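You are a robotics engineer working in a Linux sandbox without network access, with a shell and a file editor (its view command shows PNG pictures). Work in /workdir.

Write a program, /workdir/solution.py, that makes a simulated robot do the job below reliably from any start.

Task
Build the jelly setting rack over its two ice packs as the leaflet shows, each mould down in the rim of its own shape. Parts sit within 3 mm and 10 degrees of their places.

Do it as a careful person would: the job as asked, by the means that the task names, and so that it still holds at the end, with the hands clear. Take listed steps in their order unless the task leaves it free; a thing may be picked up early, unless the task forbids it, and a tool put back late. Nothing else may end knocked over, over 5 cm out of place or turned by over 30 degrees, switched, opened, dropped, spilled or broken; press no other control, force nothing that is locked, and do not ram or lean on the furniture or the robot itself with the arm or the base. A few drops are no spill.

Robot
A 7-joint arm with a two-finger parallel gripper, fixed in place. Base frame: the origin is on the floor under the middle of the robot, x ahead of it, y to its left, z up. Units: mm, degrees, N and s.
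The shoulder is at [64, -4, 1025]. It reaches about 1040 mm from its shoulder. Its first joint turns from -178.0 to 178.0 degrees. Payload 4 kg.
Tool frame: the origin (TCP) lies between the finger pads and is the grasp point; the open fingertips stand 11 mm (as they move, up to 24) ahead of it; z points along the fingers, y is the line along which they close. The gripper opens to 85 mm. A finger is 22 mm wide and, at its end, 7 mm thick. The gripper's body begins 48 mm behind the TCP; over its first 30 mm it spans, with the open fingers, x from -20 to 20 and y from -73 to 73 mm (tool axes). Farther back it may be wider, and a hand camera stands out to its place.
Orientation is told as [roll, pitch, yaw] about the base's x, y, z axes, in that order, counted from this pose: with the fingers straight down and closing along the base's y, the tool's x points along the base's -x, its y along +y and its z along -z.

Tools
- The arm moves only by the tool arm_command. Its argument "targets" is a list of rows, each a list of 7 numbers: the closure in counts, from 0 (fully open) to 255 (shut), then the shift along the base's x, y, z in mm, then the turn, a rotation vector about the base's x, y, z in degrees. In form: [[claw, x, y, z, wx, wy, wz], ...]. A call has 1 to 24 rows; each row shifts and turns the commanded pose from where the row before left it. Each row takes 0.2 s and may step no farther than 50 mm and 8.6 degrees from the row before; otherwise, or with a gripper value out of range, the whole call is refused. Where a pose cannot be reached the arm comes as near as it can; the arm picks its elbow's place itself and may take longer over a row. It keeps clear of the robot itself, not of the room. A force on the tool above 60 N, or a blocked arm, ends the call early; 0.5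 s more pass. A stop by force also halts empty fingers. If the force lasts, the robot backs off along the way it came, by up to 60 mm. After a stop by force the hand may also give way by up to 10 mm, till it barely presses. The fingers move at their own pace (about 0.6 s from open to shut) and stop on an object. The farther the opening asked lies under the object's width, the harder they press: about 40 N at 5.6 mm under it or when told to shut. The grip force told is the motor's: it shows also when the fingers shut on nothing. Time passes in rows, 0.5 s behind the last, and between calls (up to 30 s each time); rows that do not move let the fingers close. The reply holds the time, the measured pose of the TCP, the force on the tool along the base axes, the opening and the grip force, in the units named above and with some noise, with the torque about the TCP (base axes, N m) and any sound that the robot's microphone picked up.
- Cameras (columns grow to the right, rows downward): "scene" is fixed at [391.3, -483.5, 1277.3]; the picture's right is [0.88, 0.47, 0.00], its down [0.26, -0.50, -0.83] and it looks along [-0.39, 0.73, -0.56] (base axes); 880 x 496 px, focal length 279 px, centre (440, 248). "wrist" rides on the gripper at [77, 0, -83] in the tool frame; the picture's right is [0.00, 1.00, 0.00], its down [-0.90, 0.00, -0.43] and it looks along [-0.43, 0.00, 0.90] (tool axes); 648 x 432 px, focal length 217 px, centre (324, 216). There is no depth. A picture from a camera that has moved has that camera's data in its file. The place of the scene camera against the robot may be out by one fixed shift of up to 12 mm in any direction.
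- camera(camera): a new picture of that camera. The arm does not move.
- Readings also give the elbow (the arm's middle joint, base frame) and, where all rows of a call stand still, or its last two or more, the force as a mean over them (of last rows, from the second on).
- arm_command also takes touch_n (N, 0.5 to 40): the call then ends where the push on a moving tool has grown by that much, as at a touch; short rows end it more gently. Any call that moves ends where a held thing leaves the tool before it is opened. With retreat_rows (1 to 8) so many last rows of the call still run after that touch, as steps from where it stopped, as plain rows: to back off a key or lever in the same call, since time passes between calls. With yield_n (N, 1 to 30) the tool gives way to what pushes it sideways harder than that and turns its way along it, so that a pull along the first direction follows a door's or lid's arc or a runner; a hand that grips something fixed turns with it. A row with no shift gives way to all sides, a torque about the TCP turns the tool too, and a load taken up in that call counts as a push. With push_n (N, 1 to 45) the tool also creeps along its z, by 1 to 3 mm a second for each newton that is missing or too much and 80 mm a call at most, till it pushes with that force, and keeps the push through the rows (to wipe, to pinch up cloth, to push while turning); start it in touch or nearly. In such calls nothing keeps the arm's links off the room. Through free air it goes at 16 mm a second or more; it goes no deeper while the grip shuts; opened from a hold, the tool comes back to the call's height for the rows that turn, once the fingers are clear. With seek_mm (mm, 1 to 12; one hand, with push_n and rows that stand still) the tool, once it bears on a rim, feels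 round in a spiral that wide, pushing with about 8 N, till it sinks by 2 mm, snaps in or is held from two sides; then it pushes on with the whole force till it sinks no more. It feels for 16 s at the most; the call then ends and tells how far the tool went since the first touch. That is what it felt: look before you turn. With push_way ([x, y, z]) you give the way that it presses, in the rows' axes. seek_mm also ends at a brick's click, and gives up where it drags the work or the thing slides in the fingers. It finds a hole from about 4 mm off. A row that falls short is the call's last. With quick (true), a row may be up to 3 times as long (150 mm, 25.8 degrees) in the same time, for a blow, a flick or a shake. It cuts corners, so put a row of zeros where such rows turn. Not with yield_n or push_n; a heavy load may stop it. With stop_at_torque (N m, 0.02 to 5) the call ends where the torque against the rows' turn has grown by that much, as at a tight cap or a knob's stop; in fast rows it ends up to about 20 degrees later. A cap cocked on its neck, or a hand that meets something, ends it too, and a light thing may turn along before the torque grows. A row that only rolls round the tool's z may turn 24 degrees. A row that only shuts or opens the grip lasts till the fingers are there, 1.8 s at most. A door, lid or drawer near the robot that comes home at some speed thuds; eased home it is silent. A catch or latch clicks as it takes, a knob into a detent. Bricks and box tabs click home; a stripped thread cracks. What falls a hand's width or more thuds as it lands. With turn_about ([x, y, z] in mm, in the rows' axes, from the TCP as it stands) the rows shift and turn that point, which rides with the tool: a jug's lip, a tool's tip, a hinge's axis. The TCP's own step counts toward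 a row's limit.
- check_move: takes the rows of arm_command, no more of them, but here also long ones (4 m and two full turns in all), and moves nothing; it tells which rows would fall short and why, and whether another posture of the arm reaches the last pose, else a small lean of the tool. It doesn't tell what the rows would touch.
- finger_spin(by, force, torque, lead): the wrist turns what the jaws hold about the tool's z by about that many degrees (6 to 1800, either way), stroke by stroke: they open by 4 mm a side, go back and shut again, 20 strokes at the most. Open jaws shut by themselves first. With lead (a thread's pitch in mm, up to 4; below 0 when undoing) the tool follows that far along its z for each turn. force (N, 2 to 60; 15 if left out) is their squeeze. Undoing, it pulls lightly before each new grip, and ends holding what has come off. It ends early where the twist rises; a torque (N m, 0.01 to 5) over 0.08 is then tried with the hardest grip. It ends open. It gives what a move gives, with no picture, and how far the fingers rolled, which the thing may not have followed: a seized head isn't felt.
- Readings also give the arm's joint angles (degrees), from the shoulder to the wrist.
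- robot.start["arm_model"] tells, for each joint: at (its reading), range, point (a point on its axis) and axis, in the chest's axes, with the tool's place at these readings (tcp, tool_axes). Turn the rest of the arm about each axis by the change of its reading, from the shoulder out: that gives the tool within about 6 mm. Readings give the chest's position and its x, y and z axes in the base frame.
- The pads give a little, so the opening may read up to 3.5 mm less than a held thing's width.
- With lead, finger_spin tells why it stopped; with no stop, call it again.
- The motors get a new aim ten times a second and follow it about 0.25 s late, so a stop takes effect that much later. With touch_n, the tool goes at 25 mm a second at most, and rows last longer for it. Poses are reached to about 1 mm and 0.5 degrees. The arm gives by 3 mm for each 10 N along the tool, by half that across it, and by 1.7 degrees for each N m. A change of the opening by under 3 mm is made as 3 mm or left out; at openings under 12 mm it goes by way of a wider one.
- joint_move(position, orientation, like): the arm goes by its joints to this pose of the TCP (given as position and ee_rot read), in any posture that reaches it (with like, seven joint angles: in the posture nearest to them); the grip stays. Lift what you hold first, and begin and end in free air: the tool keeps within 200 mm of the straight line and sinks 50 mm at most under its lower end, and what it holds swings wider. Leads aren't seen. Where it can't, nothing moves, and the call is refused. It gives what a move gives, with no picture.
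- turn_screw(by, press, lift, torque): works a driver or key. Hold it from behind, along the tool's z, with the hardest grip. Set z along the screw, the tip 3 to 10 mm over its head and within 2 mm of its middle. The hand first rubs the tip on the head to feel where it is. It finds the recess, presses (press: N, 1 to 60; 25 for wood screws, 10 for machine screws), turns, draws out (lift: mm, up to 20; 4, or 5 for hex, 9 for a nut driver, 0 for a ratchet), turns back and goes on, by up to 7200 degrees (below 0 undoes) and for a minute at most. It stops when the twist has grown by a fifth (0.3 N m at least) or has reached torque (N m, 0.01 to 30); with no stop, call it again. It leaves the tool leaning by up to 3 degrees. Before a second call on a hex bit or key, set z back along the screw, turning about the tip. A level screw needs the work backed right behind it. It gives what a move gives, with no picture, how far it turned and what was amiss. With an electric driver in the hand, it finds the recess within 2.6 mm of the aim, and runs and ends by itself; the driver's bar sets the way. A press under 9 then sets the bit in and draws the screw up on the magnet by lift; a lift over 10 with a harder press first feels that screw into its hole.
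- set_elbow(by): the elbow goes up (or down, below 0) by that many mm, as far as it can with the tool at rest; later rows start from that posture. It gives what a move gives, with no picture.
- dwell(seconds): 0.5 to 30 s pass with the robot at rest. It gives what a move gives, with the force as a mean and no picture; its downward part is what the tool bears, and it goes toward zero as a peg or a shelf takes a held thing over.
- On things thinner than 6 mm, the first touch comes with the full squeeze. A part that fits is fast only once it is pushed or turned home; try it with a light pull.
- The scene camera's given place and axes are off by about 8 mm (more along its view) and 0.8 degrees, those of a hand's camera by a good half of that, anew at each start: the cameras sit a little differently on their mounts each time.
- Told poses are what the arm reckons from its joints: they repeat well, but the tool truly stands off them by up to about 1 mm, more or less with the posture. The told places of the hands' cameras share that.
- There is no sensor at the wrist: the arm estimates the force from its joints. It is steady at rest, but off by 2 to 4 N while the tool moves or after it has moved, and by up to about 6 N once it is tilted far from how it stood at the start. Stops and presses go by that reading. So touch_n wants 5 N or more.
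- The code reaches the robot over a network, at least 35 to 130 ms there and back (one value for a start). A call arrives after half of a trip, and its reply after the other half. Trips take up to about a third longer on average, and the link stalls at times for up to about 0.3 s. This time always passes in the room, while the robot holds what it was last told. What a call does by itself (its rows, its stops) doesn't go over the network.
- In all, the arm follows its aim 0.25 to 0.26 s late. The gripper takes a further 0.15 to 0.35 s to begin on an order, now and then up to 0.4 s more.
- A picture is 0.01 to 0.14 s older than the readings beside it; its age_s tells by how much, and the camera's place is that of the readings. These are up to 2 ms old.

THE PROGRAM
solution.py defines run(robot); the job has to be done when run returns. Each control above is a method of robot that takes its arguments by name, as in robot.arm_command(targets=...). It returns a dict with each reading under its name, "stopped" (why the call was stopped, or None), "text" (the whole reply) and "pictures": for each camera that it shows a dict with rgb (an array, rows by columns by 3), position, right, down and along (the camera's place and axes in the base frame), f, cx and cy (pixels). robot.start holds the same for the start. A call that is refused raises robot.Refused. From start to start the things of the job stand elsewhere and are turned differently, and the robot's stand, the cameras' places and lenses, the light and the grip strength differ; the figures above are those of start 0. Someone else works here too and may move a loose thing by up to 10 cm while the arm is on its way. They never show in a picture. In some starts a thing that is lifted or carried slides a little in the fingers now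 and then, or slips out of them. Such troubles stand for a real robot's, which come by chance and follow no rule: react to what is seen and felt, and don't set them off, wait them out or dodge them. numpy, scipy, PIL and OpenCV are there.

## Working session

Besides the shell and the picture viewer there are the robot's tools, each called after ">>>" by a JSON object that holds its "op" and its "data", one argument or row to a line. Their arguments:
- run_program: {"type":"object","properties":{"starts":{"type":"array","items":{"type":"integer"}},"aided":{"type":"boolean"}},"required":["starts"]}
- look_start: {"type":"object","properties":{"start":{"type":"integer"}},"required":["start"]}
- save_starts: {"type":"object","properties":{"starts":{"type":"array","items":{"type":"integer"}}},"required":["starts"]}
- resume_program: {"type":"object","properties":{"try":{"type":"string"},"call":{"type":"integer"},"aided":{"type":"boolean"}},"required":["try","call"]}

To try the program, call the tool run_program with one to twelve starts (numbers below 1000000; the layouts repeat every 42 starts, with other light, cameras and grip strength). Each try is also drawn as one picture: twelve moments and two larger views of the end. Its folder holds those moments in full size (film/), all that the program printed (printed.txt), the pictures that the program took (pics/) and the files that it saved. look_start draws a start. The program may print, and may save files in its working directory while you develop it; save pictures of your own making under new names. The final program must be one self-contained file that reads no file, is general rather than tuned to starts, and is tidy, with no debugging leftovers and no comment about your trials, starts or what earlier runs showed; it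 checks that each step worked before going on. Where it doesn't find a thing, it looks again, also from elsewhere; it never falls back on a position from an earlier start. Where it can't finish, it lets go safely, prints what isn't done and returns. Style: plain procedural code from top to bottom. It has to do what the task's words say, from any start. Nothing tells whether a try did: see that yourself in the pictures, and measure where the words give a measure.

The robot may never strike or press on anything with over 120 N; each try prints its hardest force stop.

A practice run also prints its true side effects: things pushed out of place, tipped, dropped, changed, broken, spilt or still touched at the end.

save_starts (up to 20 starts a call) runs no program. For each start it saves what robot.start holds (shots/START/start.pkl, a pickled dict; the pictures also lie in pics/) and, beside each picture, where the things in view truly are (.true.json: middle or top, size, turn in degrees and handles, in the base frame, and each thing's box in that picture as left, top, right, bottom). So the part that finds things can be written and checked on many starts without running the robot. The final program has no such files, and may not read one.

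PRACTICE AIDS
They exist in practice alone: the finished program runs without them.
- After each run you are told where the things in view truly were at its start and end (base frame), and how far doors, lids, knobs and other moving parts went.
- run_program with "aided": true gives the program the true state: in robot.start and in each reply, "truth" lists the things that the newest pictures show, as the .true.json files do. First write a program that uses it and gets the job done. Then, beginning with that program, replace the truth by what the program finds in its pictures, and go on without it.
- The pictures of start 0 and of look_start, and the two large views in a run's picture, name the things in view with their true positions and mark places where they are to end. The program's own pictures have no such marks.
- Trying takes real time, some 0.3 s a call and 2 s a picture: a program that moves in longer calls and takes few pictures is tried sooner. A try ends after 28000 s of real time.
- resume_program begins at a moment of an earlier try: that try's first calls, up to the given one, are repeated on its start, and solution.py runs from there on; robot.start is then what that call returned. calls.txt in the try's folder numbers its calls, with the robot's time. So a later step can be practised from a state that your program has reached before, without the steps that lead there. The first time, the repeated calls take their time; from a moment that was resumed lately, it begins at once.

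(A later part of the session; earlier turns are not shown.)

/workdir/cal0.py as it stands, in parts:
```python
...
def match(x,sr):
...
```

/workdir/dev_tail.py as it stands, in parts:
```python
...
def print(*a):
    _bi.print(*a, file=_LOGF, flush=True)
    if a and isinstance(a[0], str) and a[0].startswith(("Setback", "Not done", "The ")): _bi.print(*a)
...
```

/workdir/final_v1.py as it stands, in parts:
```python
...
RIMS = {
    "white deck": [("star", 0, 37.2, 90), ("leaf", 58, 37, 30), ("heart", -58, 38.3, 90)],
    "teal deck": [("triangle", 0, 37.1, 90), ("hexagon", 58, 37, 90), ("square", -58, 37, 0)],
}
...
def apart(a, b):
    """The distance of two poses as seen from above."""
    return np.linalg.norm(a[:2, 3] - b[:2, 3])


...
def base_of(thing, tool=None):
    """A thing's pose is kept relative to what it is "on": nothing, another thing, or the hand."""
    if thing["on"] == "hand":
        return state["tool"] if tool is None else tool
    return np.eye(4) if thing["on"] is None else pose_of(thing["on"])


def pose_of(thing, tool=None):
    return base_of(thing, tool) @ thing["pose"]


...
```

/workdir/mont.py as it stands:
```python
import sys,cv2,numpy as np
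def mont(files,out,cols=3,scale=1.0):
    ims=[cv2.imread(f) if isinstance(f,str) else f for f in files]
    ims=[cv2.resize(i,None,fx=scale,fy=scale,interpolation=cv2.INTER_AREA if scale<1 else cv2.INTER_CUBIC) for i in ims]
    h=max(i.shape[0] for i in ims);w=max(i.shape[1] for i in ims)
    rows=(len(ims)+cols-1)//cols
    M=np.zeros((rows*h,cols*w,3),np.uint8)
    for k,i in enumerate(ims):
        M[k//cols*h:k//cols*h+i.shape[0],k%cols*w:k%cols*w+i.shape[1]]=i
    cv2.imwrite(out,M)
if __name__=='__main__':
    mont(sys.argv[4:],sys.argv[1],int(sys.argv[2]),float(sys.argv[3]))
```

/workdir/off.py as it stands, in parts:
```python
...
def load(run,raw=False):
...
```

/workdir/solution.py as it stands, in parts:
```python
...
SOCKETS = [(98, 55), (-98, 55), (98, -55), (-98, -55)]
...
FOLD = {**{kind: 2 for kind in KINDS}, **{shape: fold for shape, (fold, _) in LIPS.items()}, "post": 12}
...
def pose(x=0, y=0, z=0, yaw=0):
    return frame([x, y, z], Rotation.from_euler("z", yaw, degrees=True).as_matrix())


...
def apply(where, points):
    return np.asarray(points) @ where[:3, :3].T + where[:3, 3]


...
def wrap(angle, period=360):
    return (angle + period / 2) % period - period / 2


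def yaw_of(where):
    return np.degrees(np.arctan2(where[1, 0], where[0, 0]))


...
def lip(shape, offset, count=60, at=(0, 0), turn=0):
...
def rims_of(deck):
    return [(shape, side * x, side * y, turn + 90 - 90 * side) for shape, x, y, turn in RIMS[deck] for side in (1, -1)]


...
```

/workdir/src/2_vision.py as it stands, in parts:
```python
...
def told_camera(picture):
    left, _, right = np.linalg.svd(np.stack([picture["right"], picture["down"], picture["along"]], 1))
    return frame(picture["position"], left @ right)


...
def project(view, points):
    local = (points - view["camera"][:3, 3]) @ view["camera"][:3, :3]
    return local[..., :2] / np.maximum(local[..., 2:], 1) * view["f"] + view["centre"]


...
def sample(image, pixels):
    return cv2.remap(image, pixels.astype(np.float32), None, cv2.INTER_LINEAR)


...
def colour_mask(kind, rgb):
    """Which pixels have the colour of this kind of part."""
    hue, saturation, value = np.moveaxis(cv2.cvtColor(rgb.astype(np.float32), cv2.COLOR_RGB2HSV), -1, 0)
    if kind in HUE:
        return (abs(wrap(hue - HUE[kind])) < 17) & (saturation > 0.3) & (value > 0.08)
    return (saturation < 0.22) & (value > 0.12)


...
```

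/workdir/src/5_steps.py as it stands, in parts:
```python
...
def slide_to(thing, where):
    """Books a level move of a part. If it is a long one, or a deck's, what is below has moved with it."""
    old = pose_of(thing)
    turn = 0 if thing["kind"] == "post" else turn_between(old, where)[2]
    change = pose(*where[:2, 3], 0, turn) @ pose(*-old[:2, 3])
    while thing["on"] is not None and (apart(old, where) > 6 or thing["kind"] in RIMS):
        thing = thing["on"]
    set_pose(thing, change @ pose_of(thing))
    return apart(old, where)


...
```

```bash
cd /workdir; cat > t31.py <<'E'
from off import *
D='''26 P626,255,96 W627,255,-84 he596,194,96 st592,253,-47 le584,309,-84 le671,201,-84 T627,255,-84 sq596,194,-83 sq659,317,-84 tr592,256,-24 tr669,260,-84 hx671,202,-84 hx584,310,-84 po562,347,0 po692,163,0 po583,152,0
27 P567,177,-88 W567,177,-87 he533,118,92 st531,176,-51 le528,234,-87 T566,177,-87 sq601,237,-87 sq532,117,-87 tr532,179,-28 tr609,179,-88 hx606,121,-87 hx527,234,-87 po516,77,0 po507,272,0 po626,82,0 po617,277,0
28 P687,208,-86 W688,208,-86 he655,147,94 st653,206,-50 le647,264,-86 T689,209,-86 sq657,148,-86 sq722,269,-86 tr653,210,-26 tr731,211,-86 hx648,265,-86 hx730,153,-86 po750,115,0 po627,302,0 po737,310,0 po640,107,0
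29 P608,306,-75 W608,305,-75 he587,240,106 st574,296,-111 le558,352,-75 T607,305,-75 sq587,240,-75 sq629,371,-75 tr575,293,-135 tr648,316,-74 hx558,352,-75 hx658,259,-75 po580,196,0 po636,414,0 po530,386,0 po686,225,0
30 P621,322,-101 W622,322,-100 T622,322,-101 sq669,372,-101 sq575,272,-101 tr588,332,-41 tr663,314,-101 hx597,385,-101 hx647,258,-101 po658,215,0 po550,235,0 po694,408,0 po586,429,0
31 P549,321,-89 W549,322,-89 he512,262,91 st513,321,-53 le511,380,-89 T550,322,-89 sq586,380,-89 sq514,263,-89 tr514,325,-29 tr592,323,-89 hx588,264,-89 hx512,379,-89 po605,224,0 po603,421,0 po493,419,0 po495,223,0
32 P618,245,-88 W619,245,-88 he584,186,92 st584,245,-52 le580,302,-88 le658,188,-88 T619,244,-88 sq584,185,-88 sq654,303,-88 tr583,246,-29 tr660,246,-88 hx659,187,-88 hx580,301,-87 po568,144,0 po677,149,0 po561,340,0
33 P568,337,-95 W567,337,-95 he525,282,85 st532,341,-59 le600,276,-94 le536,398,-95 T567,337,-95 sq527,282,-95 sq610,391,-95 tr534,344,-35 tr609,333,-93 hx536,399,-95 hx599,276,-95 po504,244,0 po614,234,0 po521,439,0
34 P731,263,-85 W732,264,-85 he700,203,95 st697,260,-121 le691,318,-84 le775,209,-84 T732,264,-85 sq763,324,-85 sq702,203,-85 tr698,264,-25 tr774,268,-84 hx690,318,-84 hx775,210,-84 po778,367,0 po668,356,0 po687,161,0
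35 P675,364,-70 W675,363,-70 he660,295,110 st643,350,-106 le621,405,-69 T674,362,-70 sq661,295,-70 sq689,428,-160 tr644,346,-130 tr714,376,-70 hx729,320,-130 hx620,403,-10 po693,474,0 po657,252,0 po589,436,0 po760,290,0
36 P566,232,-108 W566,232,-108 he513,189,72 st533,244,-71 le548,299,-108 T566,233,-107 sq619,277,-107 sq514,189,-107 tr535,247,-47 tr605,220,-107 hx548,300,-107 hx584,166,-107 po589,123,0 po543,343,0 po483,155,0 po648,309,0
37 P611,311,-71 W611,311,-71 he595,244,109 st578,298,-107 le558,354,-71 T610,311,-71 sq595,245,-72 sq628,379,-71 tr579,296,-131 tr650,325,-71 hx664,268,-71 hx557,354,-71 po631,421,0 po591,201,0 po527,386,0 po695,236,0
38 P636,368,-97 W637,368,-97 he593,315,83 st601,373,-61 le607,430,-97 T636,367,-97 sq594,314,-97 sq680,421,-96 tr678,363,-96 tr602,376,-37 hx607,430,-97 hx666,306,-97 po594,471,0 po570,277,0 po703,458,0 po679,263,0
39 P731,270,80 W731,271,-100 he684,221,80 st697,278,-64 le705,335,82 T730,271,-100 sq778,322,-100 sq684,221,-100 tr771,264,-100 tr697,281,-40 hx757,207,-100 hx705,335,-100 po694,377,0 po659,184,0 po803,358,0 po767,165,0
40 P700,233,-85 W700,233,-85 he668,172,95 st664,230,-49 le658,288,-85 T700,233,-85 sq668,172,-85 sq732,294,-85 tr665,233,-25 tr742,236,-85 hx742,177,-145 hx658,288,-85 po764,140,0 po654,130,0 po746,335,0 po637,325,0
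41 P670,265,-68 W670,265,-68 T669,265,-68 sq657,197,-68 sq682,333,-67 tr640,248,-127 tr708,281,-67 hx613,305,-67 hx725,225,-67 po582,334,0 po757,195,0 po656,153,0 po684,376,0'''
import re
N={'he':'heart','st':'star','le':'leaf','sq':'square','tr':'triangle','hx':'hexagon'}
for line in D.split('\n'):
    n,*items=line.split(); items=[(re.match('[A-Za-z]+',i)[0],[float(x) for x in re.findall(r'-?\d+',i)]) for i in items]
    px,py,pa=items[0][1]; pan=pose(px,py,0,pa); worst=(0,''); wa=0
    for k,(x,y,a) in items[1:]:
        if k in 'WT': d=np.hypot(x-px,y-py); da=wrap(a-pa,180)
        elif k=='po': d=min(np.linalg.norm(apply(pan,[*s,0])[:2]-[x,y]) for s in SOCKETS); da=0
        else:
            sh=N[k]; deck='white deck' if k in('he','st','le') else 'teal deck'
            o=lip(sh,1,720)[0]; mid=(o.min(0)+o.max(0))/2
            yaw=a+90+(-60 if sh=='leaf' else 0)
            c=np.array([x,y])-pose(yaw=yaw)[:2,:2]@mid
            seats=[pan@pose(sx,sy,0,t) for nm,sx,sy,t in rims_of(deck) if nm==sh]
            s=min(seats,key=lambda s:np.linalg.norm(s[:2,3]-c)); d=np.linalg.norm(s[:2,3]-c); da=wrap(yaw-yaw_of(s),360/FOLD[sh])
        worst=max(worst,(round(d,1),k)); wa=max(wa,abs(da))
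    print(n,len(items)-1,'parts; worst offset from the pan-based place',worst[0],worst[1],'worst turn',round(wa))
E
python3 t31.py; ls runs/040_start41/film runs/038_start26/film; cat runs/0{38,39,40}_*/printed.txt | sort | uniq -c; md5sum solution.py runs/040_start41/solution.py
```

```text
26 15 parts; worst offset from the pan-based place 2.3 sq worst turn 1
27 15 parts; worst offset from the pan-based place 1.9 po worst turn 1
28 15 parts; worst offset from the pan-based place 2.9 sq worst turn 0
29 15 parts; worst offset from the pan-based place 1.4 T worst turn 1
30 12 parts; worst offset from the pan-based place 2.1 po worst turn 1
31 15 parts; worst offset from the pan-based place 2.0 tr worst turn 0
32 15 parts; worst offset from the pan-based place 2.4 hx worst turn 1
33 15 parts; worst offset from the pan-based place 1.1 he worst turn 2
34 15 parts; worst offset from the pan-based place 3.0 sq worst turn 1
35 15 parts; worst offset from the pan-based place 3.3 sq worst turn 1
36 15 parts; worst offset from the pan-based place 1.6 hx worst turn 1
37 15 parts; worst offset from the pan-based place 1.4 sq worst turn 1
38 15 parts; worst offset from the pan-based place 2.0 sq worst turn 1
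39 15 parts; worst offset from the pan-based place 1.8 sq worst turn 2
40 15 parts; worst offset from the pan-based place 1.4 hx worst turn 0
41 12 parts; worst offset from the pan-based place 1.3 po worst turn 1
runs/038_start26/film:
00_0s.png
01_26s.png
02_50s.png
03_115s.png
04_144s.png
05_182s.png
06_227s.png
07_287s.png
08_355s.png
09_491s.png
10_606s.png
11_730s.png

runs/040_start41/film:
00_0s.png
01_32s.png
02_88s.png
03_112s.png
04_146s.png
05_187s.png
06_252s.png
07_312s.png
08_387s.png
09_477s.png
10_590s.png
11_708s.png
     16 The rack is built.
446d6636fa20c4a1bff372b05ff91ce9  solution.py
446d6636fa20c4a1bff372b05ff91ce9  runs/040_start41/solution.py
```

```bash
cd /workdir; cat > t32.py <<'E'
from off import *
import re
from PIL import Image, ImageDraw
PAN={26:(626,255,96),27:(567,177,-88),28:(687,208,-86),29:(608,306,-75),30:(621,322,-101),31:(549,321,-89),32:(618,245,-88),33:(568,337,-95),34:(731,263,-85),35:(675,364,-70),36:(566,232,-108),37:(611,311,-71),38:(636,368,-97),39:(731,270,80),40:(700,233,-85),41:(670,265,-68)}
def top(f,pan,z):
    j=json.load(open(f[:-4]+'.json')); rgb=np.asarray(Image.open(f).convert('RGB'))
    cam=told_camera(j); v={'camera':cam,'f':j['f'],'centre':np.array([j['cx'],j['cy']])-.5}
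    g=np.stack(np.meshgrid(np.arange(-135,135,.72),np.arange(-92,92,.72)[::-1]),-1)
    pts=apply(pose(*pan[:2],0,pan[2]),np.concatenate([g,np.full(g.shape[:2]+(1,),z)],-1))
    px=project(v,pts); inside=((px>0)&(px<[648,432])).all(-1).mean()
    return sample(rgb,px),inside,cam
def col(img,kind): return colour_mask(kind,img.astype(np.float32)/255).mean()
A=Image.new('RGB',(375*4,256*4)); B=A.copy()
for i,(s,pan) in enumerate(PAN.items()):
    fs=sorted(glob.glob(f'runs/0[34]?_start{s}/pics/*_wrist.png'))[9:]
    best=(0,None); lower=None
    for f in fs[:14]:
        im,ins,cam=top(f,pan,760); sc=min(col(im[:,:187],'pack'),col(im[:,188:],'pack'))*(cam[2,3]>880)
        if sc>best[0]: best=(sc,im)
    A.paste(Image.fromarray(best[1]),(375*(i%4),256*(i//4))); ImageDraw.Draw(A).text((375*(i%4)+4,256*(i//4)+4),str(s),fill='red')
    for f in fs:
        im,ins,cam=top(f,pan,785)
        if ins>.93 and cam[2,3]>960 and col(im,'teal deck')<.02 and min(col(im,k) for k in('heart','star','leaf'))>.02 and np.linalg.norm(cam[:2,3]-pan[:2])<95: lower=im
    if lower is not None: B.paste(Image.fromarray(lower),(375*(i%4),256*(i//4)))
    ImageDraw.Draw(B).text((375*(i%4)+4,256*(i//4)+4),str(s),fill='red')
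A.save('view/final_packs.png'); B.save('view/final_lower.png')
E
python3 t32.py
```

```text
(no output)
```

View /workdir/view/final_packs.png

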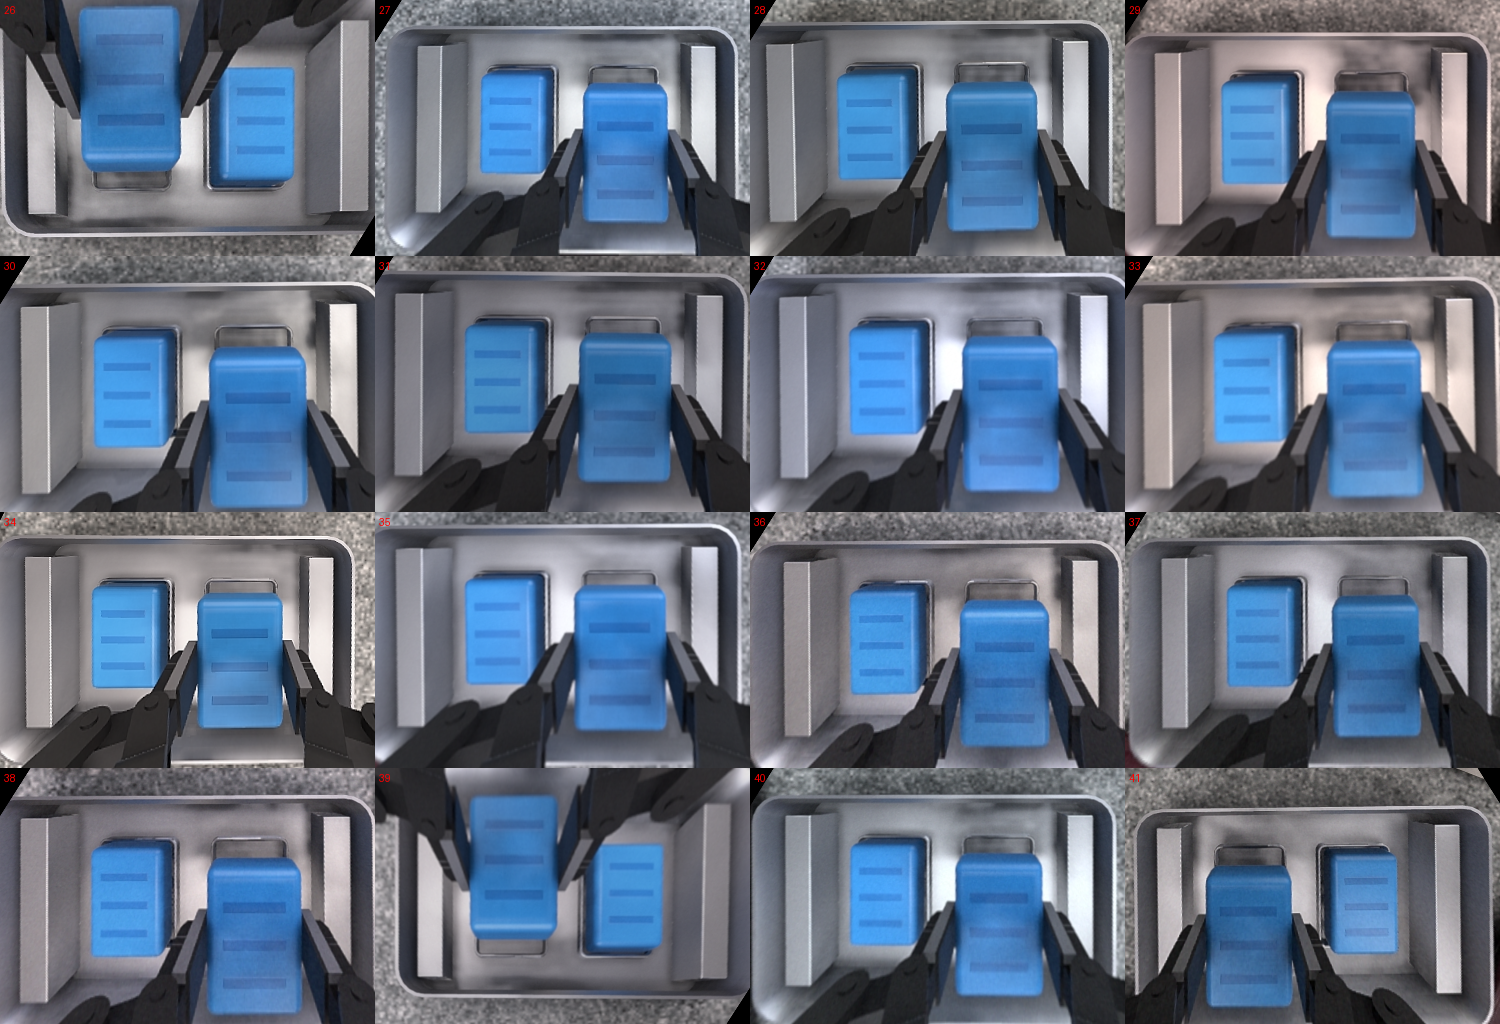

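View /workdir/view/final_lower.png

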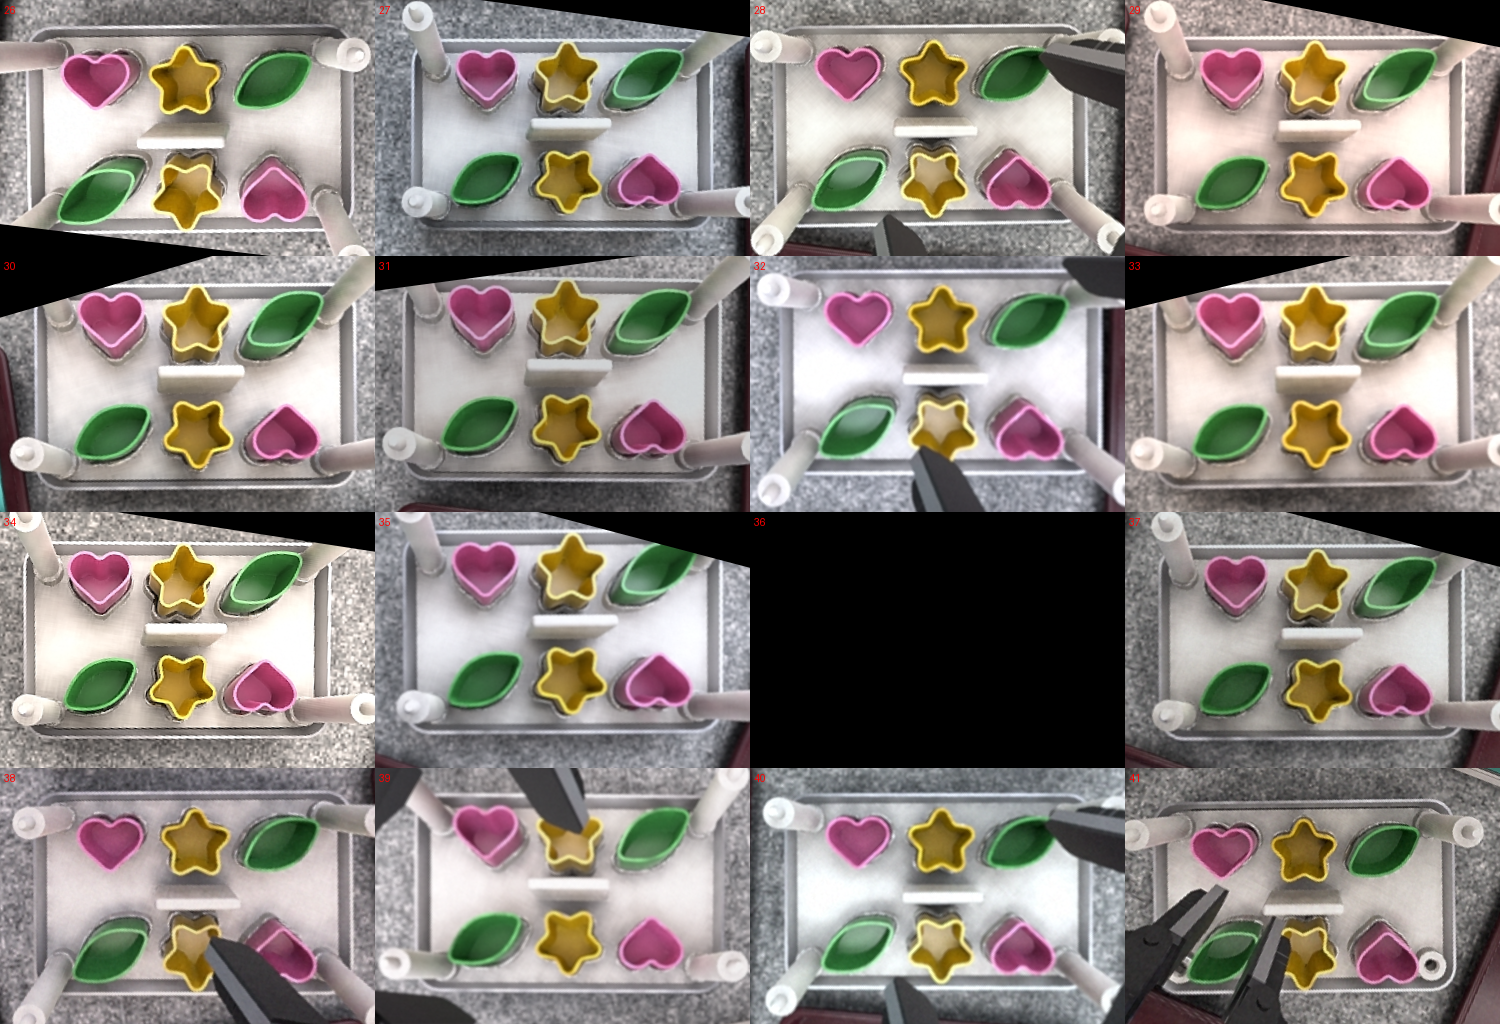

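```bash
cd /workdir; cat > t33.py <<'E'
exec(open('t31.py').read().split("for line in D")[0])
rows=[]
for line in D.split('\n'):
    n,*items=line.split(); items=[(re.match('[A-Za-z]+',i)[0],[float(x) for x in re.findall(r'-?\d+',i)]) for i in items]
    px,py,pa=items[0][1]
    W=dict(items)['W']; T=dict(items)['T']
    pa=wrap(pa+90,180)-90
    pan=pose(px,py,0,pa); out=[]
    for k,(x,y,a) in items[1:]:
        c=np.array([x,y])
        if k in 'WT': d=c-[px,py]; loc=np.zeros(2)
        elif k=='po':
            s=min((apply(pan,[*s,0])[:2] for s in SOCKETS),key=lambda s:np.linalg.norm(s-c)); d=c-s; loc=s-[px,py]
        else:
            sh=N[k]; deck='white deck' if k in('he','st','le') else 'teal deck'
            o=lip(sh,1,720)[0]; mid=(o.min(0)+o.max(0))/2; yaw=a+90+(-60 if sh=='leaf' else 0)
            c=c-pose(yaw=yaw)[:2,:2]@mid
            s=min((pan@pose(sx,sy,0,t) for nm,sx,sy,t in rims_of(deck) if nm==sh),key=lambda s:np.linalg.norm(s[:2,3]-c)); d=c-s[:2,3]; loc=s[:2,3]-[px,py]
        rows.append((int(n),k,*d,*loc))
    mine=[r for r in rows if r[0]==int(n)]
    m=lambda ks:np.mean([r[2:4] for r in mine if r[1] in ks],0).round(1) if any(r[1] in ks for r in mine) else None
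    print(n,'W',m(['W']),'low',m(['he','st','le']),'posts',m(['po']),'T',m(['T']),'up',m(['sq','tr','hx']))
for k in ['W','he','st','le','po','T','sq','tr','hx']:
    for side in (1,-1) if k not in 'WT' else (0,):
        a=np.array([r[2:] for r in rows if r[1]==k and np.sign(r[4])==side])
        if len(a): print(k,'far' if side>0 else 'near',len(a),'mean',a[:,:2].mean(0).round(2),'sd',a[:,:2].std(0).round(2))
E
python3 t33.py
```

```text
26 W [1. 0.] low [1.4 0.3] posts [1.2 0.1] T [1. 0.] up [1.5 0.8]
27 W [0. 0.] low [ 0.3 -0.1] posts [-0.5  0. ] T [-1.  0.] up [-0.2  0.2]
28 W [1. 0.] low [ 1.2 -0.1] posts [1.5 0.5] T [2. 1.] up [2.1 0.6]
29 W [ 0. -1.] low [ 0.3 -0.2] posts [ 0.  -0.8] T [-1. -1.] up [-0.1 -0.5]
30 W [1. 0.] low None posts [ 1.  -0.2] T [1. 0.] up [ 1.  -0.2]
31 W [0. 1.] low [-0.4  0.3] posts [0.  0.7] T [1. 1.] up [0.9 0.7]
32 W [1. 0.] low [1.2 0.1] posts [ 1.2 -0.7] T [ 1. -1.] up [ 0.9 -1. ]
33 W [-1.  0.] low [-0.4 -0.1] posts [-0.6 -0.4] T [-1.  0.] up [ 0.  -0.1]
34 W [1. 1.] low [1.6 0.8] posts [1.1 0.7] T [1. 1.] up [1.6 0.8]
35 W [ 0. -1.] low [ 0.6 -1.2] posts [-0.2 -1. ] T [-1. -2.] up [-0.1 -2.4]
36 W [0. 0.] low [0.1 0.4] posts [-0.2  0.5] T [0. 1.] up [0.3 0.9]
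37 W [0. 0.] low [ 0.5 -0.1] posts [0. 0.] T [-1.  0.] up [-0.1  0.4]
38 W [1. 0.] low [ 0.6 -0.1] posts [ 0.5 -0.8] T [ 0. -1.] up [ 0.7 -0.2]
39 W [0. 1.] low [0.3 1.3] posts [-0.2  1. ] T [-1.  1.] up [-0.2  1.2]
40 W [0. 0.] low [-0.2 -0.1] posts [ 0.2 -0.5] T [0. 0.] up [ 0.1 -0.4]
41 W [0. 0.] low None posts [-0.2 -0.5] T [-1.  0.] up [-0.4 -0. ]
W near 16 mean [0.31 0.06] sd [0.58 0.56]
he near 14 mean [0.19 0.06] sd [0.69 0.8 ]
st near 14 mean [ 0.74 -0.09] sd [0.79 0.61]
le far 4 mean [1.35 0.01] sd [0.81 0.33]
le near 14 mean [0.5  0.34] sd [0.64 0.63]
po far 28 mean [0.22 0.07] sd [0.81 0.73]
po near 32 mean [ 0.3  -0.22] sd [0.89 0.75]
T near 16 mean [0. 0.] sd [1.   0.87]
sq far 16 mean [0.43 0.04] sd [0.89 1.06]
sq near 16 mean [0.82 0.02] sd [1.01 0.87]
tr far 16 mean [0.56 0.13] sd [0.95 0.89]
tr near 16 mean [ 0.45 -0.13] sd [0.64 0.91]
hx far 16 mean [ 0.42 -0.06] sd [1.12 0.91]
hx near 16 mean [0.33 0.24] sd [0.83 1.1 ]
```

```bash
cd /workdir; cat > t34.py <<'E'
from off import *
import os,re
R=[]
for f in sorted(glob.glob('runs/*/meta.pkl')):
    run=f.split('/')[1]
    if int(run[:3])<12: continue
    log=open(f'runs/{run}/log.txt').read() if os.path.exists(f'runs/{run}/log.txt') else ''
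    if 'rack is built' not in log: continue
    m=pickle.load(open(f,'rb')); V=m['views']
    if not V[-1].get('truth'): continue
    def P(v,kind):
        ths=v['things']; i=next(i for i,t in enumerate(ths) if t[0]==kind)
        def g(i):
            k,o,p=ths[i]
            return p if o is None else v['tool']@p if o=='hand' else g(o)@p
        return g(i),ths[i][1]
    def tr(v):
        t=v['truth']; return t['things'] if isinstance(t,dict) else t
    def true(name,z):
        for v in V[::-1]:
            for t in tr(v) if v.get('truth') else []:
                if t['name']==name and abs(t['centre'][2]-z)<2: return np.array(t['centre'][:2],float)
    tp,tw,tt=true('ice pan',759),true('mould deck',786),true('mould deck',846)
    out=[]
    for deck,sup,e in (('white deck','pan',tw-tp),('teal deck','white deck',tt-tw)):
        idx=[i for i,v in enumerate(V) if len(v['things'])>10 and P(v,deck)[1]=='hand']
        last=idx[-1]; first=last
        while first-1 in idx: first-=1
        a,b=P(V[first],sup)[0],P(V[last],sup)[0]
        eye=V[first]['camera'][:3,3]-b[:3,3]
        out+=[*e,*(b-a)[:2,3],*eye]
    R.append(out); print(run,np.round(out,1))
R=np.array(R); np.save('decks.npy',R)
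for name,o in (('white',0),('teal',7)):
    ok=np.abs(R[:,o+2:o+4]).max(1)<3
    for ax in (0,1):
        e,d=R[ok,o+ax],R[ok,o+2+ax]
        print(name,'xy'[ax],ok.sum(),'e mean %.2f sd %.2f | d mean %.2f sd %.2f | slope %.2f corr %.2f | sd(e-d) %.2f'%(e.mean(),e.std(),d.mean(),d.std(),np.polyfit(d,e,1)[0],np.corrcoef(d,e)[0,1],(e-d).std()))
E
python3 t34.py
```

```text
014_start17 [   0.    -1.    -0.2    0.  -136.1   70.5  216.8    0.     0.    -0.1    0.  -135.8   28.3  244.7]
014_start18 [   1.    -1.     0.3   -0.2 -128.3   84.2  222.1    1.     0.    -0.2    0.1 -138.7   20.4  250.6]
015_start42 [  -1.     0.    -0.5   -0.6 -132.6   57.8  222.8   -1.     0.    -0.3    0.2 -135.2    1.7  245. ]
015_start45 [   0.     0.     0.1   -0.2 -120.    76.9  220.     1.     0.     0.     0.1 -129.4   12.2  246.7]
015_start47 [   0.    -1.    -0.    -0.1 -136.6   50.   228.     0.    -1.     0.1    0.  -138.6    5.8  246.8]
015_start48 [  -1.    -1.     0.4   -0.1 -138.9   53.   215.6    1.     0.     0.1   -0.1 -135.5   12.1  243.5]
015_start49 [   1.     1.     0.4    0.5 -142.6   46.7  209.6    0.     0.     0.2   -0.2 -139.6   -0.5  233.8]
015_start59 [   0.     1.     0.1    0.1 -132.9   69.5  220.1   -1.     0.    -0.3    0.2 -132.3   27.4  248.2]
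015_start60 [   1.    -1.    -0.    -0.1 -126.3   79.1  222.7    0.     0.    -0.5    0.  -136.3   15.7  246.5]
015_start61 [   1.    -1.     0.2    0.3 -133.2   83.9  211.     0.     0.    -0.3    0.  -133.7   34.4  245.2]
016_start43 [   1.     1.     0.8    0.1 -138.8  149.2  195.9    1.     0.     0.1    0.3 -135.7  107.6  242.8]
016_start44 [  -1.     1.    -0.4    0.2 -128.2  132.1  241.2    1.     0.     0.2    0.4 -130.6   89.5  246.2]
016_start46 [   1.     0.     0.9    0.1 -105.5  143.9  212.3    1.    -1.     0.2    0.1 -114.7  111.6  246.6]
016_start50 [   0.     0.     0.2    0.1 -150.7   91.9  238.8   -1.     0.    -0.6   -0.4 -145.4   60.   239.2]
016_start51 [   0.     0.     0.4    0.  -136.1  127.6  212.5   -1.     0.     0.     0.2 -135.8   84.1  248.5]
016_start52 [   1.    -1.     0.4    0.1 -108.4  160.5  202.7    0.     0.    -0.4   -0.2 -115.6   98.5  244.6]
016_start53 [   1.    -1.    -0.2   -0.  -156.2  101.4  240.5    0.    -1.    -1.     0.1 -147.1   56.9  240.7]
016_start58 [   1.     0.     0.3   -0.  -148.6  147.5  216.7    0.    -1.    -0.3    0.2 -138.8   64.6  247.4]
017_start50 [   0.     1.    -0.3    0.2 -152.3   92.2  239.7    0.     0.    -0.2   -0.4 -145.8   62.5  238.5]
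017_start54 [   1.     0.    -0.     0.1 -135.2  130.3  214.7    0.     0.    -0.1    0.1 -135.    83.1  250.1]
017_start55 [   1.     0.     0.2    0.1 -163.1  136.7  222.8    1.     0.    -0.1   -0.6 -160.7  119.6  233.6]
017_start56 [  1.    0.   -0.1  -0.2 -76.2 189.4 200.5   0.    0.    0.6  -0.4 -95.4 140.4 248. ]
018_start0 [   0.     0.     0.1    0.2 -124.7  174.1  187.4    0.     1.     0.3   -0.1 -127.4  125.4  244.9]
018_start1 [   0.    -1.     0.4   -0.2 -133.6  155.9  213.4   -1.     0.    -0.3   -0.2 -134.7  167.4  227.2]
018_start2 [   0.    -1.     0.5   -0.8 -134.8  165.   232.6    1.     1.     0.5    0.5 -134.    85.   252.8]
018_start3 [  -1.     0.     0.3   -0.1 -109.6  170.6  205.     1.     0.     0.2   -0.2 -120.1  104.5  251.1]
018_start4 [ -1.   -1.   -0.2  -0.  -99.1 156.6 209.6   0.    0.   -0.1   0.2 -91.4 194.7 217.5]
018_start5 [   0.     0.    -0.5   -0.1 -129.4  139.8  201.8    0.     0.     0.5   -0.4 -129.1  159.8  221.5]
018_start6 [   1.     1.     0.1   -0.  -150.1  141.8  229.3    0.     0.     0.3    0.6 -145.8  101.   243.8]Traceback (most recent call last):
  File "/workdir/t34.py", line 25, in <module>
    for deck,sup,e in (('white deck','pan',tw-tp),('teal deck','white deck',tt-tw)):
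                                           ~~^~~
TypeError: unsupported operand type(s) for -: 'NoneType' and 'float'
```

```bash
cd /workdir; sed -i "s/    out=\[\]/    if tp is None or tw is None or tt is None: continue\n    out=[]/; s/R.append(out); print(run,np.round(out,1))/R.append(out)/" t34.py; python3 t34.py
```

```text
white x 98 e mean 0.27 sd 0.82 | d mean 0.02 sd 0.40 | slope 0.71 corr 0.35 | sd(e-d) 0.77
white y 98 e mean 0.00 sd 0.65 | d mean 0.05 sd 0.30 | slope 0.38 corr 0.18 | sd(e-d) 0.67
teal x 98 e mean 0.06 sd 0.67 | d mean -0.07 sd 0.49 | slope 0.49 corr 0.36 | sd(e-d) 0.67
teal y 98 e mean 0.00 sd 0.59 | d mean 0.04 sd 0.27 | slope 0.10 corr 0.05 | sd(e-d) 0.64
```

```bash
cd /workdir; cat > t35.py <<'E'
from off import *
import os,re
R=[]
for f in sorted(glob.glob('runs/*/meta.pkl')):
    run=f.split('/')[1]
    if int(run[:3])<12: continue
    log=open(f'runs/{run}/log.txt').read() if os.path.exists(f'runs/{run}/log.txt') else ''
    if 'rack is built' not in log: continue
    m=pickle.load(open(f,'rb')); V=m['views']
    if not V[-1].get('truth'): continue
    def P(v,kind):
        ths=v['things']; i=next(i for i,t in enumerate(ths) if t[0]==kind)
        def g(i):
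            k,o,p=ths[i]
            return p if o is None else v['tool']@p if o=='hand' else g(o)@p
        return g(i)
    def tr(v):
        t=v.get('truth') or []; return t['things'] if isinstance(t,dict) else t
    def true(name,z,back=999):
        for v in V[::-1][:back]:
            for t in tr(v):
                if t['name']==name and abs(t['centre'][2]-z)<2: return np.array([*t['centre'][:2],t['yaw']],float)
    tp,tw,tt=true('ice pan',759),true('mould deck',786),true('mould deck',846)
    if tp is None or tw is None or tt is None: continue
    pan=pose(*tp[:2],0,tp[2]); ups={}
    for v in V[-2:]:
        for t in tr(v):
            sh=t['name'].split()[1] if t['name'].startswith('deep') else None
            if sh in('square','triangle','hexagon') and abs(t['centre'][2]-843)<2:
                o=lip(sh,1,720)[0]; mid=(o.min(0)+o.max(0))/2; c=np.array(t['centre'][:2])-pose(yaw=t['yaw']+90)[:2,:2]@mid
                s=min((pan@pose(sx,sy,0,tt_) for nm,sx,sy,tt_ in rims_of('teal deck') if nm==sh),key=lambda s:np.linalg.norm(s[:2,3]-c))
                ups[(sh,round(s[0,3]))]=c-s[:2,3]
    if len(ups)<5: continue
    ups=np.array(list(ups.values()))
    p,w,t=(P(V[-1],k)[:2,3] for k in('pan','white deck','teal deck'))
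    R.append([int(run[:3]),'AIM' in log,*(tw-tp)[:2],*(w-p),*(tt-tp)[:2],*(t-p),*ups.mean(0),np.linalg.norm(ups,axis=1).max(),(ups-ups.mean(0)).std()])
R=np.array(R,float)
for aim in (0,1):
    A=R[R[:,1]==aim]; print('aim',aim,len(A),'runs',A[:,0].min(),A[:,0].max())
    for name,o in (('white',2),('teal',6)):
        for ax in (0,1):
            e,d=A[:,o+ax],A[:,o+2+ax]
            print(' ',name,'xy'[ax],'true mean %.2f sd %.2f | mine mean %.2f sd %.2f | slope %.2f corr %.2f'%(e.mean(),e.std(),d.mean(),d.std(),np.polyfit(d,e,1)[0],np.corrcoef(d,e)[0,1]))
    print('  upper mean',A[:,10:12].mean(0),'sd',A[:,10:12].std(0),'scatter %.2f'%A[:,13].mean(),'worst',np.sort(A[:,12])[::-1][:8].round(1))
E
python3 t35.py
```

```text
aim 0 66 runs 14.0 27.0
  white x true mean 0.32 sd 0.87 | mine mean 0.29 sd 0.88 | slope 0.81 corr 0.81
  white y true mean 0.03 sd 0.67 | mine mean 0.04 sd 0.85 | slope 0.56 corr 0.71
  teal x true mean 0.48 sd 1.18 | mine mean 0.52 sd 1.04 | slope 1.03 corr 0.91
  teal y true mean 0.00 sd 0.92 | mine mean -0.11 sd 0.96 | slope 0.77 corr 0.79
  upper mean [0.89 0.09] sd [1.18 0.89] scatter 0.56 worst [4.1 4.  4.  4.  3.6 3.5 3.4 3.4]
aim 1 21 runs 28.0 37.0
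  white x true mean 0.14 sd 0.64 | mine mean 0.30 sd 0.61 | slope -0.34 corr -0.33
  white y true mean -0.05 sd 0.58 | mine mean -0.03 sd 0.56 | slope 0.39 corr 0.37
  teal x true mean -0.19 sd 0.91 | mine mean 0.18 sd 0.75 | slope 0.26 corr 0.21
  teal y true mean -0.05 sd 0.79 | mine mean -0.11 sd 0.63 | slope 0.58 corr 0.47
  upper mean [0.18 0.02] sd [1.05 0.92] scatter 0.55 worst [4.2 3.5 3.3 2.8 2.7 2.5 2.2 2.1]
```

```bash
cd /workdir; cat > t36.py <<'E'
from off import *
import os,re
R=[]
for f in sorted(glob.glob('runs/*/meta.pkl')):
    run=f.split('/')[1]
    if int(run[:3])<17: continue
    log=open(f'runs/{run}/log.txt').read() if os.path.exists(f'runs/{run}/log.txt') else ''
    if 'rack is built' not in log: continue
    m=pickle.load(open(f,'rb')); V=m['views']
    if not V[-1].get('truth'): continue
    def P(v,kind):
        ths=v['things']; i=next(i for i,t in enumerate(ths) if t[0]==kind)
        def g(i):
            k,o,p=ths[i]
            return p if o is None else v['tool']@p if o=='hand' else g(o)@p
        return g(i)[:2,3],ths[i][1]
    def tr(v):
        t=v.get('truth') or []; return t['things'] if isinstance(t,dict) else t
    def true(name,z,vs):
        for v in vs:
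            for t in tr(v):
                if t['name']==name and abs(t['centre'][2]-z)<2: return np.array(t['centre'][:2],float)
    iw=next(i for i,v in enumerate(V) if len(v['things'])>10 and isinstance(P(v,'white deck')[1],int))
    it=next(i for i,v in enumerate(V) if len(v['things'])>10 and isinstance(P(v,'teal deck')[1],int))
    ih=next(i for i,v in enumerate(V) if len(v['things'])>10 and P(v,'white deck')[1]=='hand')
    ith=next(i for i,v in enumerate(V) if len(v['things'])>10 and P(v,'teal deck')[1]=='hand')
    p0,p1=true('ice pan',759,V[iw-2:]),true('ice pan',759,V[::-1]); w0,w1=true('mould deck',786,V[iw-2:]),true('mould deck',786,V[::-1]); t0,t1=true('mould deck',846,V[it-2:]),true('mould deck',846,V[::-1])
    if any(a is None for a in(p0,p1,w0,w1,t0,t1)) or np.abs(p1-p0).max()>3: continue
    pan_top=P(V[ih],'pan')[0]; pan_chk=P(V[iw],'pan')[0]; w_chk=P(V[iw],'white deck')[0]; w_rev=P(V[ith],'white deck')[0]; t_chk=P(V[it],'teal deck')[0]; t_end=P(V[-1],'teal deck')[0]
    if np.abs(pan_top-pan_chk).max()>3: continue
    R.append([int(run[:3]),*(p1-p0),*(w1-w0),*(t1-t0),*(w1-p1),*(t1-p1),*(w_chk-pan_chk),*(w_chk-pan_top),*(w_rev-pan_chk),*(w_rev-pan_top),*(t_chk-pan_top),*(t_end-pan_top),*(t_end-pan_chk),*(t_end-P(V[-1],'pan')[0])])
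R=np.array(R)
for A in (R[R[:,0]<28],R[R[:,0]>=28],R):
    print(len(A),'moved after setting (rms): pan',np.sqrt((A[:,1:3]**2).mean(0)),'white',np.sqrt((A[:,3:5]**2).mean(0)),'teal',np.sqrt((A[:,5:7]**2).mean(0)),'true sd W',A[:,7:9].std(0),'T',A[:,9:11].std(0))
    for name,o,t in (('w_chk-pan_chk',11,7),('w_chk-pan_top',13,7),('w_rev-pan_chk',15,7),('w_rev-pan_top',17,7),('t_chk-pan_top',19,9),('t_end-pan_top',21,9),('t_end-pan_chk',23,9),('t_end-booked',25,9)):
        e,d=A[:,t:t+2],A[:,o:o+2]
        print('  %-14s'%name,'bias',(d-e).mean(0),'sd err',(d-e).std(0),'corr',np.array([np.corrcoef(d[:,k],e[:,k])[0,1] for k in(0,1)]))
E
python3 t36.py
```

```text
Traceback (most recent call last):
  File "/workdir/t36.py", line 24, in <module>
    it=next(i for i,v in enumerate(V) if len(v['things'])>10 and isinstance(P(v,'teal deck')[1],int))
StopIteration
```

```bash
cd /workdir; sed -i "s/^    iw=next/    if len(V[-1]['things'])<10 or not all(isinstance(P(V[-1],k)[1],int) for k in ('teal deck','white deck')): continue\n    iw=next/" t36.py; python3 t36.py
```

```text
52 moved after setting (rms): pan [0.14 0.14] white [0.5  0.31] teal [0.28 0.24] true sd W [0.9  0.59] T [1.18 0.83]
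  w_chk-pan_chk  bias [-0.25 -0.22] sd err [0.57 0.52] corr [0.78 0.56]
  w_chk-pan_top  bias [-0.31 -0.14] sd err [0.61 0.49] corr [0.74 0.58]
  w_rev-pan_chk  bias [-0.07 -0.12] sd err [0.53 0.61] corr [0.82 0.6 ]
  w_rev-pan_top  bias [-0.14 -0.04] sd err [0.49 0.52] corr [0.84 0.66]
  t_chk-pan_top  bias [-0.2  -0.15] sd err [0.55 0.51] corr [0.89 0.79]
  t_end-pan_top  bias [-0.06 -0.06] sd err [0.46 0.52] corr [0.92 0.79]
  t_end-pan_chk  bias [-0.   -0.14] sd err [0.5  0.63] corr [0.91 0.74]
  t_end-booked   bias [-0.   -0.14] sd err [0.5  0.63] corr [0.91 0.74]
21 moved after setting (rms): pan [0. 0.] white [0.98 0.62] teal [0.   0.31] true sd W [0.64 0.58] T [0.91 0.79]
  w_chk-pan_chk  bias [0.16 0.02] sd err [1.02 0.63] corr [-0.33  0.37]
  w_chk-pan_top  bias [-0.04  0.04] sd err [0.92 0.65] corr [-0.21  0.46]
  w_rev-pan_chk  bias [-0.01  0.12] sd err [0.55 0.59] corr [0.61 0.55]
  w_rev-pan_top  bias [-0.21  0.14] sd err [0.45 0.59] corr [0.74 0.62]
  t_chk-pan_top  bias [-0.04  0.09] sd err [0.48 0.51] corr [0.85 0.79]
  t_end-pan_top  bias [0.07 0.03] sd err [0.3  0.38] corr [0.94 0.88]
  t_end-pan_chk  bias [0.27 0.01] sd err [0.47 0.49] corr [0.86 0.81]
  t_end-booked   bias [ 0.37 -0.07] sd err [1.04 0.74] corr [0.21 0.47]
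73 moved after setting (rms): pan [0.12 0.12] white [0.67 0.42] teal [0.23 0.26] true sd W [0.84 0.59] T [1.16 0.82]
  w_chk-pan_chk  bias [-0.13 -0.15] sd err [0.75 0.57] corr [0.5  0.49]
  w_chk-pan_top  bias [-0.23 -0.09] sd err [0.72 0.55] corr [0.54 0.52]
  w_rev-pan_chk  bias [-0.05 -0.05] sd err [0.53 0.62] corr [0.78 0.57]
  w_rev-pan_top  bias [-0.16  0.01] sd err [0.48 0.55] corr [0.82 0.64]
  t_chk-pan_top  bias [-0.16 -0.08] sd err [0.54 0.52] corr [0.89 0.78]
  t_end-pan_top  bias [-0.03 -0.04] sd err [0.42 0.49] corr [0.93 0.82]
  t_end-pan_chk  bias [ 0.08 -0.1 ] sd err [0.5  0.59] corr [0.9  0.75]
  t_end-booked   bias [ 0.1  -0.12] sd err [0.72 0.66] corr [0.79 0.68]
```

```bash
cd /workdir; grep -n -A10 "^def slide_to" src_v7/5_steps.py; grep -n "slide_to(" src/*.py; rm -rf src_v11; cp -r src src_v11; python3 - <<'E'
p='src/5_steps.py'; s=open(p).read()
old='''    """Books a level move of a part. If it is a long one, or a deck's, what is below has moved with it."""'''
new='''    """Books a level move of a part. If that takes it out of its seat, what is below has moved with it."""'''
assert s.count(old)==1; s=s.replace(old,new)
old='''    while thing["on"] is not None and (apart(old, where) > 6 or thing["kind"] in RIMS):'''
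new='''    while thing["on"] is not None and apart(change @ pose_of(thing), base_of(thing) @ thing["seat"]) > 3:'''
assert s.count(old)==1; s=s.replace(old,new)
open(p,'w').write(s)
E
./build.sh dev
```

```text
79:def slide_to(thing, where):
80-    """Books a level move of a part. If it is a long one, what the part stands on has moved with it."""
81-    old = pose_of(thing)
82-    turn = 0 if thing["kind"] == "post" else turn_between(old, where)[2]
83-    change = pose(*where[:2, 3], 0, turn) @ pose(*-old[:2, 3])
84-    while thing["on"] is not None and (apart(old, where) > 6 or thing["kind"] == "teal deck"):
85-        thing = thing["on"]
86-    set_pose(thing, change @ pose_of(thing))
87-    return apart(old, where)
88-
89-
src/5_steps.py:68:def slide_to(thing, where):
src/5_steps.py:86:        return slide_to(thing, where)
src/5_steps.py:121:                slide_to(other, where)
src/5_steps.py:250:            slide_to(support, below)
1510 solution.py
```

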